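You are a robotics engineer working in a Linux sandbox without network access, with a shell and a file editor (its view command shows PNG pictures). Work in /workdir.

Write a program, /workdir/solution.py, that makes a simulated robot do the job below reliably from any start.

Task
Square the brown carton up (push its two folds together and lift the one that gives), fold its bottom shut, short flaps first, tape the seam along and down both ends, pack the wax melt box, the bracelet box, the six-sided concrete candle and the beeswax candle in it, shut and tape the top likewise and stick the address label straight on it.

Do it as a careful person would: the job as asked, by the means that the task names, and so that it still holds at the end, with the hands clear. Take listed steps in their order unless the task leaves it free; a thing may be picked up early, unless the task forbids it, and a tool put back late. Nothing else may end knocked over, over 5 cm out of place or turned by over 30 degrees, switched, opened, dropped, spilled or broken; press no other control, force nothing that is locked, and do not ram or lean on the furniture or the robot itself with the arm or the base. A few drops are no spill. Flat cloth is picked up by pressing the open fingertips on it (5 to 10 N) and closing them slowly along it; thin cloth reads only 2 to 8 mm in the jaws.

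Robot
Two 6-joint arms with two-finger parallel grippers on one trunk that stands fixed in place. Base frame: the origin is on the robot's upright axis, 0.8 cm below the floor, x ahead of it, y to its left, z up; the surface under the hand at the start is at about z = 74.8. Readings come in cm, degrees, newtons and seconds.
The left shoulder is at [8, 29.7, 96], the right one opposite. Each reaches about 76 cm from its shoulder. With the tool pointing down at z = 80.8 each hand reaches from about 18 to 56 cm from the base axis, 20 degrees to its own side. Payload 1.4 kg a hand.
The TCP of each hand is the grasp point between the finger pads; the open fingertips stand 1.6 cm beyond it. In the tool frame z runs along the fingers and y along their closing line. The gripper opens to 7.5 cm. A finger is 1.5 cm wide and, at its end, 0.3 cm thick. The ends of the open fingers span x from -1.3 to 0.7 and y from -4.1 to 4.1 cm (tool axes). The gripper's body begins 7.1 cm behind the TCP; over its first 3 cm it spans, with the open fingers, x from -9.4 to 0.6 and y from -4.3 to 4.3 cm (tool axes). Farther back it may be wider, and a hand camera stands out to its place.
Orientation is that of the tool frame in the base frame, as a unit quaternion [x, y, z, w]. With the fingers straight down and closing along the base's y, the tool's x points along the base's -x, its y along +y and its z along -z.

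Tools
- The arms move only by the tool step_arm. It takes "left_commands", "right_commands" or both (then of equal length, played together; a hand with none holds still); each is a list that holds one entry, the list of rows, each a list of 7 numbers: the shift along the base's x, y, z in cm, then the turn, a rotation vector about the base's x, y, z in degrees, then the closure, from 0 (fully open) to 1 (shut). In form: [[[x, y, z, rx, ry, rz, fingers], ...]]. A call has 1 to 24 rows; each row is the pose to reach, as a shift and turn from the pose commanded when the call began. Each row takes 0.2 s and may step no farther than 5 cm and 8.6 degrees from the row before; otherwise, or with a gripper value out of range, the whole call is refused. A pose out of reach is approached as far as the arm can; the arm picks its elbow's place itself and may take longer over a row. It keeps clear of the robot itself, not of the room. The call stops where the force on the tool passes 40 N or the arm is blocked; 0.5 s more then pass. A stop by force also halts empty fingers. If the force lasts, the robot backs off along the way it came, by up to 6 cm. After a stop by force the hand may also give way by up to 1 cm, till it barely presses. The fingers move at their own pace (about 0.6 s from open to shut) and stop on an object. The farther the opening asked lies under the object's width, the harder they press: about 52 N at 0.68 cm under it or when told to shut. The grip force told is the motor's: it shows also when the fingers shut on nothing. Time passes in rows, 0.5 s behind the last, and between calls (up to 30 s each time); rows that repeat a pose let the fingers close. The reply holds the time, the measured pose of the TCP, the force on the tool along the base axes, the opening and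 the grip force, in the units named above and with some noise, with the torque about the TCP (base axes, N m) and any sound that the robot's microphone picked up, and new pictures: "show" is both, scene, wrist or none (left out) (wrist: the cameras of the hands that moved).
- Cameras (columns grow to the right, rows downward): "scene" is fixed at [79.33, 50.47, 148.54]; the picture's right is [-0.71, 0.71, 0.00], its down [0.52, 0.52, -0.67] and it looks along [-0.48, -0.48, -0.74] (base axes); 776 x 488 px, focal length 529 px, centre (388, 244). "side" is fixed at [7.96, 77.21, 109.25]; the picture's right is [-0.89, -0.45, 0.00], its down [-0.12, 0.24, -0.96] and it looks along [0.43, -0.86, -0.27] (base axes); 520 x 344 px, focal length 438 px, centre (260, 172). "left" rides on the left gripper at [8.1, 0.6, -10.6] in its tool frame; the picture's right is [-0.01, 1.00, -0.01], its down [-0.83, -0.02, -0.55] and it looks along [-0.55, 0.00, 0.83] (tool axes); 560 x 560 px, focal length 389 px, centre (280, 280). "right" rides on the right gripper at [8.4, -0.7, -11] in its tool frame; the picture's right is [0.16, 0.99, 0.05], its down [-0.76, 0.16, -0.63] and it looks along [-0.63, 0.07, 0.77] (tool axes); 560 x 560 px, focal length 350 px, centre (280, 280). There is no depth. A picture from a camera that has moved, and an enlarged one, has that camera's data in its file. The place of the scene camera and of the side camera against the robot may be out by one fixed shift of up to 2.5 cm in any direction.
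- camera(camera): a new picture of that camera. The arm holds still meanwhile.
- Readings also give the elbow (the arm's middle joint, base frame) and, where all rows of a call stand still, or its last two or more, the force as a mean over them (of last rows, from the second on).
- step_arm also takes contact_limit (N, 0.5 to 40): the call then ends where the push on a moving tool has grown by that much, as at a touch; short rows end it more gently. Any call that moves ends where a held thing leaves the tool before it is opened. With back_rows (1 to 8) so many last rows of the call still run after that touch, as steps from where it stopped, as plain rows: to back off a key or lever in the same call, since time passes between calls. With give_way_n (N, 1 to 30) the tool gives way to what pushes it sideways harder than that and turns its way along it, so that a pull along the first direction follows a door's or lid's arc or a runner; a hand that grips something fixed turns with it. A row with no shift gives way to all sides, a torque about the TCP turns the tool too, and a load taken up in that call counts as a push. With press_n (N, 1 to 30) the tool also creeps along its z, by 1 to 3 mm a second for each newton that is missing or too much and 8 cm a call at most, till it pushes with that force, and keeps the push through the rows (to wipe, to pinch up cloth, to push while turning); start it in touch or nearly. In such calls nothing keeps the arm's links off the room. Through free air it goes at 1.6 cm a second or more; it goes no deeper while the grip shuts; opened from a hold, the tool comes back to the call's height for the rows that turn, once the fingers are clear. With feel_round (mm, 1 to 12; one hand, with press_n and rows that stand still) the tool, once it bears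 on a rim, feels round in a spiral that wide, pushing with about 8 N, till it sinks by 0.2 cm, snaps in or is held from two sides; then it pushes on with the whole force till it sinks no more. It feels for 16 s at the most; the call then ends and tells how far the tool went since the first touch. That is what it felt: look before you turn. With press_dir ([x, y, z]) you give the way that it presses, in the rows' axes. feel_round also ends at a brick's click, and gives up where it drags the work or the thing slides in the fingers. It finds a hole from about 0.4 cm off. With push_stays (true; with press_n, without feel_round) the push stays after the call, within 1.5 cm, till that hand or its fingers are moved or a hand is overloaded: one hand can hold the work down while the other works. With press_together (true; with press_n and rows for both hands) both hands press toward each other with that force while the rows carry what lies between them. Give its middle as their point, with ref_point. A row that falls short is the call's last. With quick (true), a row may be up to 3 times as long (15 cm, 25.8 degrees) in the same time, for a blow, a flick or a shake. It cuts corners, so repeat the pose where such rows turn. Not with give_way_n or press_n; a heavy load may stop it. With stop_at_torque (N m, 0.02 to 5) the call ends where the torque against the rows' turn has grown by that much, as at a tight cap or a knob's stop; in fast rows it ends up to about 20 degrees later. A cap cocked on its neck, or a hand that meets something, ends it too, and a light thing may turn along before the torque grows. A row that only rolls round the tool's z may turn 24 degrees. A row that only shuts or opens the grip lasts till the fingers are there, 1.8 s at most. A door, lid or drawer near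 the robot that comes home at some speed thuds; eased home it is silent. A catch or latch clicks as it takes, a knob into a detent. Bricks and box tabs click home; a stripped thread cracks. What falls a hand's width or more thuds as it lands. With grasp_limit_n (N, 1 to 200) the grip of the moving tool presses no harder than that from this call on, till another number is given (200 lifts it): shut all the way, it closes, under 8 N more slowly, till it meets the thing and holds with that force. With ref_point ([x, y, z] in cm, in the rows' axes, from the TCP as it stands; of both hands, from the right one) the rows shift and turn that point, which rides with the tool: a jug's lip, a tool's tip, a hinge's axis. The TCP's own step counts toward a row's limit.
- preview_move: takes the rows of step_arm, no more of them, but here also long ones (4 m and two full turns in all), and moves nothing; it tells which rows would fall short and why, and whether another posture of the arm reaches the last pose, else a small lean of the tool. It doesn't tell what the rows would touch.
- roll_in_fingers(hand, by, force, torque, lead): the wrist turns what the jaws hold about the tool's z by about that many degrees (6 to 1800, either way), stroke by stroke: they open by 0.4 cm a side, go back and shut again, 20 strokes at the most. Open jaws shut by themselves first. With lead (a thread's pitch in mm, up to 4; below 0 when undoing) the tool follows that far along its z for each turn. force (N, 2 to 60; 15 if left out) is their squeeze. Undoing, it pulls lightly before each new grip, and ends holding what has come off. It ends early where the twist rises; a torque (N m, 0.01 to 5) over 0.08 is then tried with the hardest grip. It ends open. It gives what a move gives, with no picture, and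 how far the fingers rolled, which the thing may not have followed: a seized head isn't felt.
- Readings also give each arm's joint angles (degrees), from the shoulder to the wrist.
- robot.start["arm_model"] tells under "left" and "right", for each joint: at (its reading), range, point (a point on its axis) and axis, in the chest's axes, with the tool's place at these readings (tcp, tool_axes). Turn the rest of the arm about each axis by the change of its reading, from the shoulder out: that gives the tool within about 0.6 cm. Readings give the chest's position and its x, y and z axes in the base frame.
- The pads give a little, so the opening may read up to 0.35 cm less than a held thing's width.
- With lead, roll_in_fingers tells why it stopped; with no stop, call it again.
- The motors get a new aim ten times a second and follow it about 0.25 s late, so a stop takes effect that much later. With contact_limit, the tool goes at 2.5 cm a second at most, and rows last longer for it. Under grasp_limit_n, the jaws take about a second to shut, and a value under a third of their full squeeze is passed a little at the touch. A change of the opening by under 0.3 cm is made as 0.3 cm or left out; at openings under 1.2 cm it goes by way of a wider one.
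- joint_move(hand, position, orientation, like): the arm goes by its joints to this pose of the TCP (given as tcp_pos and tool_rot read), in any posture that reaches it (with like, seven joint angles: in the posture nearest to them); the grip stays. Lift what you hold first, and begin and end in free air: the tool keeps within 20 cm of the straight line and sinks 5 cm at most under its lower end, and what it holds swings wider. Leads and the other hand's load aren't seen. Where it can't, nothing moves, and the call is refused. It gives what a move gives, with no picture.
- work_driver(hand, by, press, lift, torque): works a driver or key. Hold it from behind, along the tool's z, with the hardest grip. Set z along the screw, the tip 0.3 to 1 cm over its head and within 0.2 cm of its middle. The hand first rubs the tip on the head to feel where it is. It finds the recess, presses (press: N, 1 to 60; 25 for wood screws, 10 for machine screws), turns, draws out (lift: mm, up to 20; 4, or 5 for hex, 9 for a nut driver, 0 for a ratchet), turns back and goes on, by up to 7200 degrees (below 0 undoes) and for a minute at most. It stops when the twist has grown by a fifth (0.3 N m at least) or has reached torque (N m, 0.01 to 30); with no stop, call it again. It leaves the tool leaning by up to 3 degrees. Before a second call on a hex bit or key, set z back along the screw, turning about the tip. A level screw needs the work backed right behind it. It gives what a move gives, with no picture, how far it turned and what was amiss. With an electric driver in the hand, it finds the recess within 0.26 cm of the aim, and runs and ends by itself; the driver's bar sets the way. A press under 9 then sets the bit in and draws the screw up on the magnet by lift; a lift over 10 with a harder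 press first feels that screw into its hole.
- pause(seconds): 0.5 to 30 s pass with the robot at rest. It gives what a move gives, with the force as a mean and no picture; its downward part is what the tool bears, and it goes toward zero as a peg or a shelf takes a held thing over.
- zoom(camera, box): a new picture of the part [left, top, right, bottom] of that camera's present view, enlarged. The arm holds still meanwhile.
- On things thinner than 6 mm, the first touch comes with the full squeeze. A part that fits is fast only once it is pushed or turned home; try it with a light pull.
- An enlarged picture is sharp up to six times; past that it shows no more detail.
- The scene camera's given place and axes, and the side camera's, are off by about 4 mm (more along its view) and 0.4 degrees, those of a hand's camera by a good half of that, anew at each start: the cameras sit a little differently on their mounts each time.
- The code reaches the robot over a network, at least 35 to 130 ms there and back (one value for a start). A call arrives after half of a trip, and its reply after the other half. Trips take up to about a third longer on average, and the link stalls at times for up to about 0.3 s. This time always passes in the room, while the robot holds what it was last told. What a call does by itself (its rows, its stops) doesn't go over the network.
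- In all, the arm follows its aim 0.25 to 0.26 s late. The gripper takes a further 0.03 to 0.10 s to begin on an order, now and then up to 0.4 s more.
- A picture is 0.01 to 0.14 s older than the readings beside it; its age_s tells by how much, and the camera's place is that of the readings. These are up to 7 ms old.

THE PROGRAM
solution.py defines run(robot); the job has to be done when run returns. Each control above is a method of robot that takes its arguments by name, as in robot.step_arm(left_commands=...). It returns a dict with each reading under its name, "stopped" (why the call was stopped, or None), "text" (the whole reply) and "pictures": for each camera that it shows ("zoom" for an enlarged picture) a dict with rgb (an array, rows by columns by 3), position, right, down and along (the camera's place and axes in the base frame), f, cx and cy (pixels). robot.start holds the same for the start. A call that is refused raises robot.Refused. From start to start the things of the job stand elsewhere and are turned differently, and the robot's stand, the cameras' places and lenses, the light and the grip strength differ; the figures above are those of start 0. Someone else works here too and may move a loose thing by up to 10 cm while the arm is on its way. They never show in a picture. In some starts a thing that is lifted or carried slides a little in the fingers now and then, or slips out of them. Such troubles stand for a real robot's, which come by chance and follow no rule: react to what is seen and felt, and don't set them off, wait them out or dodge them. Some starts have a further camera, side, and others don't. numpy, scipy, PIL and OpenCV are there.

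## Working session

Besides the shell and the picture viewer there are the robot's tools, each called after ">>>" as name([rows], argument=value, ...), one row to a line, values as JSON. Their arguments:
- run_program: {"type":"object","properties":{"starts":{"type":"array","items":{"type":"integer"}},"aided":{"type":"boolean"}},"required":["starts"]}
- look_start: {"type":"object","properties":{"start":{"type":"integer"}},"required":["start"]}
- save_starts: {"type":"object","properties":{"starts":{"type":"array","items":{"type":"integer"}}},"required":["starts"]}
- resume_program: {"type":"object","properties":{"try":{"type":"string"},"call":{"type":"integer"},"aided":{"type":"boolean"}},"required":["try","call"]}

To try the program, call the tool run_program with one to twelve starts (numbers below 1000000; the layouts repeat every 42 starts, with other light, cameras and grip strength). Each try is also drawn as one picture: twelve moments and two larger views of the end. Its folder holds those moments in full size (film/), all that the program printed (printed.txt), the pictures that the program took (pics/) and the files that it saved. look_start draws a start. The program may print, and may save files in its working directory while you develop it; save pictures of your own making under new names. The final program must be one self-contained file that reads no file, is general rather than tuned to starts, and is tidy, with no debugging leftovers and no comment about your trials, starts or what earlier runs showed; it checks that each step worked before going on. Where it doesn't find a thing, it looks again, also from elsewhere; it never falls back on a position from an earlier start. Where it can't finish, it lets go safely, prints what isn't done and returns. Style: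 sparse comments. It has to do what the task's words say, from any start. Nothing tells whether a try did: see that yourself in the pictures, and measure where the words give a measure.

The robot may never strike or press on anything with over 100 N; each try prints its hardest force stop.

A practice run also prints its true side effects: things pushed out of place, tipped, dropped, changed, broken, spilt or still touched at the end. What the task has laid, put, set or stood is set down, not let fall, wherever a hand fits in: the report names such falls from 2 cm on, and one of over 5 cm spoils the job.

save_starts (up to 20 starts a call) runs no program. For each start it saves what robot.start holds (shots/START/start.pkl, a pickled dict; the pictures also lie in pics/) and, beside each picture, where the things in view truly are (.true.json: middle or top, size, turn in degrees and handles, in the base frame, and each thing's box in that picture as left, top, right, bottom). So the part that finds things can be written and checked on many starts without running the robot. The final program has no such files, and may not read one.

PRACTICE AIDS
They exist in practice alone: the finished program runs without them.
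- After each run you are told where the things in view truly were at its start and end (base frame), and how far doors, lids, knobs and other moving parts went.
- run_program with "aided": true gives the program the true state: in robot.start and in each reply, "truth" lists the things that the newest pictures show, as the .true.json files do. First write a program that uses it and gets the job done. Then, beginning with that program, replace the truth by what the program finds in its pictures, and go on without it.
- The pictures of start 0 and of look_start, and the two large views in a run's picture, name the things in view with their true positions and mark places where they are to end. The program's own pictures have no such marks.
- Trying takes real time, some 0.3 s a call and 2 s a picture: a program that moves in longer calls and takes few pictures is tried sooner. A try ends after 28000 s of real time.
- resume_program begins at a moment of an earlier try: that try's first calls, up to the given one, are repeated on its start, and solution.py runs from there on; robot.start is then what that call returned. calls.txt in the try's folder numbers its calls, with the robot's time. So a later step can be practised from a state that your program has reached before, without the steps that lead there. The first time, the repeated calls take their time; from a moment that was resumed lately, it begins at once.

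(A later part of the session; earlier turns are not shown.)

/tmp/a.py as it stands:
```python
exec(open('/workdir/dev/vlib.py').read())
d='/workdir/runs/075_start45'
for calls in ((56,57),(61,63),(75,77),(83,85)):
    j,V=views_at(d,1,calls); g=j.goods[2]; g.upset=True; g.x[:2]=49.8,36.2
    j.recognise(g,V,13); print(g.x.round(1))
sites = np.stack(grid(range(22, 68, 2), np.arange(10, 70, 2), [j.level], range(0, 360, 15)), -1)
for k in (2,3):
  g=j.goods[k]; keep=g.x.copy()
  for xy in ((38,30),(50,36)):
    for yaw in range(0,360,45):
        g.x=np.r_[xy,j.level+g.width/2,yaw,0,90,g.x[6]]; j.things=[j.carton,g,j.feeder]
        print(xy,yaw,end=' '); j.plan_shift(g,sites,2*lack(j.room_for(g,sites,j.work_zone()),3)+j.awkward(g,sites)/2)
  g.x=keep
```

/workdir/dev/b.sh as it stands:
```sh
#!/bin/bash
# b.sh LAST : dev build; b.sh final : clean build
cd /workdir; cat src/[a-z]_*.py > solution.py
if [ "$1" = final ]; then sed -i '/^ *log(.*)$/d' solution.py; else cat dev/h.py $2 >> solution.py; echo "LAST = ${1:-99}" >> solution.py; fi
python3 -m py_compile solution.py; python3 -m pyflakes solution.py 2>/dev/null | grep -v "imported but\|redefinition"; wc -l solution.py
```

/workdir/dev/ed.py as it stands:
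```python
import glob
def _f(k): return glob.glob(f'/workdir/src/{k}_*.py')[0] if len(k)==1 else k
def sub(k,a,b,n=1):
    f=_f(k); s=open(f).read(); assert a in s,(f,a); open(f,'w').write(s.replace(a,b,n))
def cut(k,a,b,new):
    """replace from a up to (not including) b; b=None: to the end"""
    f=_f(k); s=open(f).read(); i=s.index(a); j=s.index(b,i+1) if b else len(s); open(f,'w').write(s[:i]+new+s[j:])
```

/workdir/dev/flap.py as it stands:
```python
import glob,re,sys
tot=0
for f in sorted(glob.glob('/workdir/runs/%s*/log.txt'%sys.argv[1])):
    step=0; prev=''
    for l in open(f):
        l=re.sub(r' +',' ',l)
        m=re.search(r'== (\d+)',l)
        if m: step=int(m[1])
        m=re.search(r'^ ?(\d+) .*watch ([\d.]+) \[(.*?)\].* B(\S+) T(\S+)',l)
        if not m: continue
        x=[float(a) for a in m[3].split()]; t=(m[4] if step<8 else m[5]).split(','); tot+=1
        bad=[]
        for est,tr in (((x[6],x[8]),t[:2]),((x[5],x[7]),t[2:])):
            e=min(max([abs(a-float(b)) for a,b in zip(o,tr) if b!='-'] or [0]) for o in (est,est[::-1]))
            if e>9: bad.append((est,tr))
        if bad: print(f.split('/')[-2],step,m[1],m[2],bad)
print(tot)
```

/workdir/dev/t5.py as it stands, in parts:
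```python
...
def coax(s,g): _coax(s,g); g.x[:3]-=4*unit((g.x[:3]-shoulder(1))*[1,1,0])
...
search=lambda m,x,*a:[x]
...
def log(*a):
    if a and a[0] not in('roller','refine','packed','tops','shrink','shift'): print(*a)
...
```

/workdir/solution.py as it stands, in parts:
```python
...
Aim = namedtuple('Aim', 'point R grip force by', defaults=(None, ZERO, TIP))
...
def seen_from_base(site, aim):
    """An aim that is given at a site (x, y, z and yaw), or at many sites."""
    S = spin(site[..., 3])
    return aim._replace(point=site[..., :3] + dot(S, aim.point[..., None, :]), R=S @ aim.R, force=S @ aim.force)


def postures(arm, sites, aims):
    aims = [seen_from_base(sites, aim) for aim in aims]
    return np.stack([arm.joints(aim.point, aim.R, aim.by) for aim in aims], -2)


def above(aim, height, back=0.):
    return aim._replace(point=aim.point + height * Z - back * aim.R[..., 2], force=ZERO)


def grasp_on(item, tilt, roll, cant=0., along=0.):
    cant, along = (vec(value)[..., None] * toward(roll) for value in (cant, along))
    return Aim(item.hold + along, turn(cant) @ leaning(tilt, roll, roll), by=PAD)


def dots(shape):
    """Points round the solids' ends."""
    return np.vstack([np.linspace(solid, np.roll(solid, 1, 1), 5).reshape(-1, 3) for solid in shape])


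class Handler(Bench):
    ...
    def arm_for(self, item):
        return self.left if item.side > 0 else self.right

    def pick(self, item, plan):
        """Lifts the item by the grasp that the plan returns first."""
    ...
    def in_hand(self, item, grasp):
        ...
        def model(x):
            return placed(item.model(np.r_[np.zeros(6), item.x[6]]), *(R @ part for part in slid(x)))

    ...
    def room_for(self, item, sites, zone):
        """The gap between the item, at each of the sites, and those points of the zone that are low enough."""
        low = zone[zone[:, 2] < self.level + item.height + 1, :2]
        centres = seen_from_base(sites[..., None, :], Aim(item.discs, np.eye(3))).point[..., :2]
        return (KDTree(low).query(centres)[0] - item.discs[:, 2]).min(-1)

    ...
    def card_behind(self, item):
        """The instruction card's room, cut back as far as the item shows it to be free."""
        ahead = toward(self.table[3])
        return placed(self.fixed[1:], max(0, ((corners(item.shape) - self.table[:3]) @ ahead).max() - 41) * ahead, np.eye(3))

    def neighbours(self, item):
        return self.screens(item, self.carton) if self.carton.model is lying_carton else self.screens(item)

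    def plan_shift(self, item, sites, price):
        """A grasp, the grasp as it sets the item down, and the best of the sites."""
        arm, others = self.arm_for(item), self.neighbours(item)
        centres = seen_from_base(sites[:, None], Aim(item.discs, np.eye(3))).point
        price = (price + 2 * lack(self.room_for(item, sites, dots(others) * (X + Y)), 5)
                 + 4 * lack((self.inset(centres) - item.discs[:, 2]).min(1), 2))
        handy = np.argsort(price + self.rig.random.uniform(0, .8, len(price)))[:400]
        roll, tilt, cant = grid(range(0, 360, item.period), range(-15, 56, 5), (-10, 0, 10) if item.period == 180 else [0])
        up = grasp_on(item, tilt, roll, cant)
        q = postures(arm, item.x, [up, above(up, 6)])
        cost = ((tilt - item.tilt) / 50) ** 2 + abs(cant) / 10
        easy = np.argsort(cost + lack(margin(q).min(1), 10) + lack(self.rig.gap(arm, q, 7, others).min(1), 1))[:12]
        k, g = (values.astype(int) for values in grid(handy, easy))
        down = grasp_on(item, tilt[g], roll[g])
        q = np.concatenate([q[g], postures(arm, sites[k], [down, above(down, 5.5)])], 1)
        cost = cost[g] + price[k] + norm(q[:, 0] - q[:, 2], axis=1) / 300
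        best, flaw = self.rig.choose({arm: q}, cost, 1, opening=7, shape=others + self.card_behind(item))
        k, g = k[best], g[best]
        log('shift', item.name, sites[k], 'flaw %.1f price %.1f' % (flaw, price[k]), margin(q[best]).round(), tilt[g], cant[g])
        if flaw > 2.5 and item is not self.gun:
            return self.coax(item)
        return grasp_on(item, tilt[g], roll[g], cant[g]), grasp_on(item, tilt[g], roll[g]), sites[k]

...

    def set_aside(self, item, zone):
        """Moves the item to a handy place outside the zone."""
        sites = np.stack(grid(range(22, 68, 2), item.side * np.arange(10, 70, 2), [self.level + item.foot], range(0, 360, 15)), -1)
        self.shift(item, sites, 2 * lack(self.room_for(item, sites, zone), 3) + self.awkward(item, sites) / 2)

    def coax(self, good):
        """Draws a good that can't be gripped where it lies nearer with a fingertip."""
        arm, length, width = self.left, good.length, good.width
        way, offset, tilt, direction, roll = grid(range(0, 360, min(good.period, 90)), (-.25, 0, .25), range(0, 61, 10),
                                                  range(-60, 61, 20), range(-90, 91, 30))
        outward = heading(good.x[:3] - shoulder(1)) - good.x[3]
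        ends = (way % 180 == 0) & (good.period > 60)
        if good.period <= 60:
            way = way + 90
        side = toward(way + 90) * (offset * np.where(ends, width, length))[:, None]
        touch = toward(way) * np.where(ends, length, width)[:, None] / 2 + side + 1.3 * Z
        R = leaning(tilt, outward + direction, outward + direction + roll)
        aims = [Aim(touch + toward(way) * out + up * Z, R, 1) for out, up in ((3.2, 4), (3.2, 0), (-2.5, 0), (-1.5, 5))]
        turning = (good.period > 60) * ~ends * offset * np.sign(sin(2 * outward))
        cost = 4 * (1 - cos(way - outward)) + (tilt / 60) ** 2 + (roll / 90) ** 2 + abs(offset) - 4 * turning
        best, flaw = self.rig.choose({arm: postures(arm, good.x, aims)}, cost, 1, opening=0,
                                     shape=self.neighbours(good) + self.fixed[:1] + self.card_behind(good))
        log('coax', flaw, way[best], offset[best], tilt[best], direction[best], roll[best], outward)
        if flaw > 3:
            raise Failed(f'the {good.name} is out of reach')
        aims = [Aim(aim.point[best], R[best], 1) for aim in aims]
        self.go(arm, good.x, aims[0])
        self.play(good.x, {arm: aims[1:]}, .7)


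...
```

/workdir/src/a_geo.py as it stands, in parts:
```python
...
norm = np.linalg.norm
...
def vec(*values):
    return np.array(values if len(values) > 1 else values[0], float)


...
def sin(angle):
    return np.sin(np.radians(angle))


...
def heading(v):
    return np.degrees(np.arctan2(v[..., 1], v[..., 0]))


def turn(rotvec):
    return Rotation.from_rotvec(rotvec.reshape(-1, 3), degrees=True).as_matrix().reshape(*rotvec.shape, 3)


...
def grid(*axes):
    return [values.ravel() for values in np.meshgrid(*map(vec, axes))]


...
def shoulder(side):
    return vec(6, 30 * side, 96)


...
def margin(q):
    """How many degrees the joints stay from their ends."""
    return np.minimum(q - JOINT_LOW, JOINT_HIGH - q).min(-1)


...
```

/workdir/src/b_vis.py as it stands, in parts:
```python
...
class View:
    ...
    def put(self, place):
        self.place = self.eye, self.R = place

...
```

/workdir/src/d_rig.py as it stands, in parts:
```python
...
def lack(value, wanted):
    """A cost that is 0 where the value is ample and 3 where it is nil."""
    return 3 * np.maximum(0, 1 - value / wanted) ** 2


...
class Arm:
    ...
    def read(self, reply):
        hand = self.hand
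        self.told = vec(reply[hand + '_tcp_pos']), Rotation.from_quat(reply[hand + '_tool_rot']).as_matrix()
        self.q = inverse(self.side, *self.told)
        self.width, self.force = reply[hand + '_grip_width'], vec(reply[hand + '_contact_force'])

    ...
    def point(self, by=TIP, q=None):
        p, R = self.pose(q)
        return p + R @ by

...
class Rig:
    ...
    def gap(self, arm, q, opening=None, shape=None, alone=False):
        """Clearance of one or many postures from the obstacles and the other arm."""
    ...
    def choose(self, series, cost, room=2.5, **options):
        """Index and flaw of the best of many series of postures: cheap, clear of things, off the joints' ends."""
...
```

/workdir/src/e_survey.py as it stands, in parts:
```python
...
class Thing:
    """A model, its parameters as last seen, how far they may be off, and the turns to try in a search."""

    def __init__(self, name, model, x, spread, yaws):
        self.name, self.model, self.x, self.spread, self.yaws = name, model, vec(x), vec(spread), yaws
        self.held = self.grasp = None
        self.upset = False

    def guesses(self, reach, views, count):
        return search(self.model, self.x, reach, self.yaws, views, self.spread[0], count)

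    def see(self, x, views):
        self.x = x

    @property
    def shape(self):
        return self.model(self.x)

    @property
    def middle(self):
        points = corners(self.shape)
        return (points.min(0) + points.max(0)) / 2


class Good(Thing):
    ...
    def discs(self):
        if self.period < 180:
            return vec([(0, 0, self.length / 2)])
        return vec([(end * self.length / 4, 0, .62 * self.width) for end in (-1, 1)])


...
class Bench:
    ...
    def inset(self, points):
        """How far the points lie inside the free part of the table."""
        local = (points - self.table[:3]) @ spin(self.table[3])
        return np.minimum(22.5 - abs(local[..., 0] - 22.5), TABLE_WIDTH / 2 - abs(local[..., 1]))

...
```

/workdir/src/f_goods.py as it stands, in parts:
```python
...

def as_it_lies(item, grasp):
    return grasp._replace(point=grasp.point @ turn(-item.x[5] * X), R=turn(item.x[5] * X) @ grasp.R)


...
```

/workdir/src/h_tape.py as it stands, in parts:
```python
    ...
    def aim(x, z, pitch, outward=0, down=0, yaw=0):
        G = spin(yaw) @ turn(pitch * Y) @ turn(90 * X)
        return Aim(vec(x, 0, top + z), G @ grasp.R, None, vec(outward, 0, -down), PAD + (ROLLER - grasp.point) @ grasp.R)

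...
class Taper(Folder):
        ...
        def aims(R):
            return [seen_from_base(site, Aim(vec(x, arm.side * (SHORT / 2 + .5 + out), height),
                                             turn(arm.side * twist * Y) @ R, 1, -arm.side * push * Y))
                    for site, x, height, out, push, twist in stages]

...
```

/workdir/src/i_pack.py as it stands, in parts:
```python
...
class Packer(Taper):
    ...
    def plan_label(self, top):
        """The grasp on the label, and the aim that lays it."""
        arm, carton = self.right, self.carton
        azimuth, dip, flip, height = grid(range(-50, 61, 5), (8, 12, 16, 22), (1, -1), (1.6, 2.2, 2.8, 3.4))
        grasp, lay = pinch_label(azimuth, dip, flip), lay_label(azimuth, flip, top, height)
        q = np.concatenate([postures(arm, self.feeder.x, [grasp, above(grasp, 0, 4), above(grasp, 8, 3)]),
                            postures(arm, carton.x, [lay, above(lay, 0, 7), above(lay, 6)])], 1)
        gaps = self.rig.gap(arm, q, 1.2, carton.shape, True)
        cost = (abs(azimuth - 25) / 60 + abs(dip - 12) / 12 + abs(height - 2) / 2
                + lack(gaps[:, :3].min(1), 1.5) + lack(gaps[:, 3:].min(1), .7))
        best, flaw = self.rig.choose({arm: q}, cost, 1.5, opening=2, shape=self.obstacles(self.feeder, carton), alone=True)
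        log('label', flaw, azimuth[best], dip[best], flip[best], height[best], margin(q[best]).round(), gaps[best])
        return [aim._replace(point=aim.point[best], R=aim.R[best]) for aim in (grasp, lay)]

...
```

```bash
cd /workdir; cat > /tmp/e.py <<'E'
exec(open('/workdir/dev/ed.py').read())
cut('f',"def as_it_lies","def dots",'''def rolled(grasp, angle):
    return grasp._replace(point=grasp.point @ turn(-angle * X), R=turn(angle * X) @ grasp.R)


''')
cut('f',"    def plan_shift","    def set_aside",'''    def plan_shift(self, item, sites, price, lying=0):
        """A grasp, the grasp as it sets the item down (upright if it can), and its pose at the best of the sites."""
        arm, others = self.arm_for(item), self.neighbours(item)
        centres = seen_from_base(sites[:, None], Aim(item.discs, np.eye(3))).point
        price = (price + 2 * lack(self.room_for(item, sites, dots(others) * (X + Y)), 5)
                 + 4 * lack((self.inset(centres) - item.discs[:, 2]).min(1), 2))
        handy = np.argsort(price + self.rig.random.uniform(0, .8, len(price)))[:400]
        roll, tilt, cant = grid(range(0, 360, item.period), range(-15, 56, 5), (-10, 0, 10) if item.period == 180 else [0])
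        if item.x[5]:
            roll, tilt, cant = grid((-90, 90), range(-135, 136, 5), [0])
            others += self.fixed[:1]
        up = rolled(grasp_on(item, tilt, roll, cant), item.x[5])
        q = postures(arm, item.x, [up, above(up, 6)])
        cost = ((tilt - item.tilt) / 50) ** 2 + abs(cant) / 10
        easy = np.argsort(cost + lack(margin(q).min(1), 10) + lack(self.rig.gap(arm, q, 7, others).min(1), 1))[:12]
        k, g = (values.astype(int) for values in grid(handy, easy))
        down = rolled(grasp_on(item, tilt[g], roll[g]), lying)
        q = np.concatenate([q[g], postures(arm, sites[k], [down, above(down, 5.5)])], 1)
        cost = cost[g] + price[k] + norm(q[:, 0] - q[:, 2], axis=1) / 300
        best, flaw = self.rig.choose({arm: q}, cost, 1, opening=7, shape=others + self.card_behind(item))
        log('shift', item.name, sites[k[best]], 'flaw %.1f price %.1f' % (flaw, price[k[best]]), margin(q[best]).round(), tilt[g[best]], cant[g[best]])
        if flaw > 2.5 and item.x[5] > lying:
            radial = abs(sin(sites[:, 3] - heading(sites[:, :3] - shoulder(1))))
            return self.plan_shift(item, sites + vec(0, 0, item.width / 2, 0), price + 3 * radial, 90)
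        if flaw > 2.5 and item is not self.gun and not lying:
            return self.coax(item)
        return one_of(up, g[best]), one_of(down, best), np.r_[sites[k[best]], 0, lying, item.x[6]]

    def shift(self, item, sites, price):
        _, item.grasp, item.x = self.pick(item, lambda: self.plan_shift(item, sites, price))
        self.put(item, item.x, item.grasp)

''')
sub('f',"def rolled(","def one_of(aims, index):\n    return aims._replace(point=aims.point[index], R=aims.R[index])\n\n\ndef rolled(")
sub('f',"aims = [Aim(aim.point[best], R[best], 1) for aim in aims]","aims = [one_of(aim, best) for aim in aims]")
sub('i',"return [aim._replace(point=aim.point[best], R=aim.R[best]) for aim in (grasp, lay)]","return one_of(grasp, best), one_of(lay, best)")
sub('f',"np.r_[np.zeros(6), item.x[6]]), *","np.r_[np.zeros(5), item.x[5:]]), *")
sub('f',"cost = ((tilt - item.tilt) / 50) ** 2","cost = ((tilt - item.tilt + lying * sin(roll)) / 50) ** 2")
E
python3 /tmp/e.py; python3 /tmp/a.py | grep -v "see conc" | grep -B1 "^85" | cut -c1-150; python3 dev/t5.py 3 12 2>&1 | grep -i "side\|span\|trouble\|error\|Trace\|==" | cut -c1-200
```

```text
(38, 30) 270 85 shift concrete candle [40.   44.   74.98 45.  ] flaw 2.8 price 0.1 [ 6. 12. 22. 22.] -65.0 0.0
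85 shift concrete candle [40.   30.   77.52  0.  ] flaw 0.0 price 0.1 [39. 33. 26. 26.] -95.0 0.0
--
(50, 36) 90 85 shift concrete candle [48.   44.   74.98 45.  ] flaw 6.9 price 0.1 [19.  7. -5. -1.] 90.0 0.0
85 shift concrete candle [52.   30.   77.52  0.  ] flaw 0.0 price 0.1 [31. 20. 33. 24.] 95.0 0.0
(50, 36) 135 85 shift concrete candle [50.   44.   74.98 45.  ] flaw 2.9 price 0.1 [14.  0.  4.  4.] 85.0 0.0
85 shift concrete candle [ 52.    30.    77.52 180.  ] flaw 0.0 price 0.1 [24. 12. 30. 23.] 90.0 0.0
--
(50, 36) 45 85 shift beeswax candle [44.   44.   74.98 45.  ] flaw 2.6 price 0.1 [13.  1.  2.  2.] 85.0 0.0
85 shift beeswax candle [52.   30.   77.07  0.  ] flaw 0.0 price 0.1 [23. 12. 33. 23.] 90.0 0.0
(50, 36) 90 85 shift beeswax candle [44.   44.   74.98 45.  ] flaw 31.3 price 0.1 [-20. -22.   2.   2.] 85.0 0.0
85 shift beeswax candle [50.   30.   77.07  0.  ] flaw 0.0 price 0.1 [32. 25. 37. 29.] 100.0 0.0
(50, 36) 135 85 shift beeswax candle [54.   42.   74.98 45.  ] flaw 13.3 price 0.2 [12. -2.  3.  6.] 90.0 0.0
85 shift beeswax candle [ 50.    30.    77.07 180.  ] flaw 0.0 price 0.1 [26. 17. 31. 28.] 95.0 0.0
Traceback (most recent call last):
  File "/workdir/src/h_tape.py", line 117, in side_grip
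    log('side', flaw, azimuth[best], dip[best], roll[best], R[best, 1], margin(postures(arm, np.zeros(4), aims(R[best]))).round())
NameError: name 'roll' is not defined. Did you mean: 'rolled'?
```

```bash
cd /workdir; sed -i "s/dip\[best\], roll\[best\], R\[best, 1\]/dip[best], R[best, 1]/" src/h_tape.py; python3 dev/t5.py 3 12 7 2>&1 | grep -i "side\|trouble\|error\|Trace\|done" | cut -c1-200; dev/b.sh
```

```text
side 0.003263964539830141 -15.0 15.0 [ 0.36  0.   -0.93] [11. 15. 17. 17. 17. 12. 10. 15. 10. 15. 10. 15. 10. 15. 12. 13. 12. 12. 12. 12. 12. 12.]
side 0.0 -27.0 18.0 [ 0.53 -0.    0.85] [11. 15. 15. 15. 15. 25. 24. 26. 24. 26. 24. 26. 24. 26. 25. 19. 26. 26. 26. 26. 26. 23.]
Traceback (most recent call last):
AttributeError: 'Good' object has no attribute 'upset'
2320 solution.py
```

```bash
cd /workdir; python3 - <<'E'
exec(open('/workdir/dev/ed.py').read())
sub('e',"        self.held = self.grasp = None\n        self.upset = False\n","")
sub('e','''to try in a search."""

''','''to try in a search."""

    held, grasp, upset = None, None, False

''')
E
python3 dev/t5.py 3 12 7 > /tmp/t5.txt 2>&1; grep -i "side\|trouble\|error\|Trace" /tmp/t5.txt | cut -c1-200; tail -2 /tmp/t5.txt | cut -c1-200; dev/b.sh
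```

```text
side 0.003263964539830141 -15.0 15.0 [ 0.36  0.   -0.93] [11. 15. 17. 17. 17. 12. 10. 15. 10. 15. 10. 15. 10. 15. 12. 13. 12. 12. 12. 12. 12. 12.]
side 0.0 -27.0 18.0 [ 0.53 -0.    0.85] [11. 15. 15. 15. 15. 25. 24. 26. 24. 26. 24. 26. 24. 26. 25. 19. 26. 26. 26. 26. 26. 23.]
side 0.0 -9.0 18.0 [ 0.34  0.   -0.94] [10. 14. 17. 17. 17. 17. 14. 20. 14. 20. 14. 20. 14. 20. 17. 18. 17. 16. 16. 16. 16. 14.]
side 0.008376870378104782 -24.0 27.0 [ 0.58 -0.    0.81] [13. 22. 22. 22. 22. 26. 21. 29. 21. 29. 21. 29. 21. 29. 26. 17. 25. 28. 28. 28. 28. 26.]
side 0.0 -15.0 18.0 [ 0.4   0.   -0.92] [11. 15. 17. 17. 17. 13. 10. 16. 10. 16. 10. 16. 10. 16. 13. 14. 13. 13. 12. 12. 12. 12.]
side 0.0 -27.0 21.0 [ 0.56 -0.    0.83] [12. 19. 19. 19. 19. 23. 19. 28. 19. 28. 19. 28. 19. 28. 23. 14. 23. 27. 27. 27. 27. 26.]
## gun [0. 0. 0. 0.]
11 895
2320 solution.py
```

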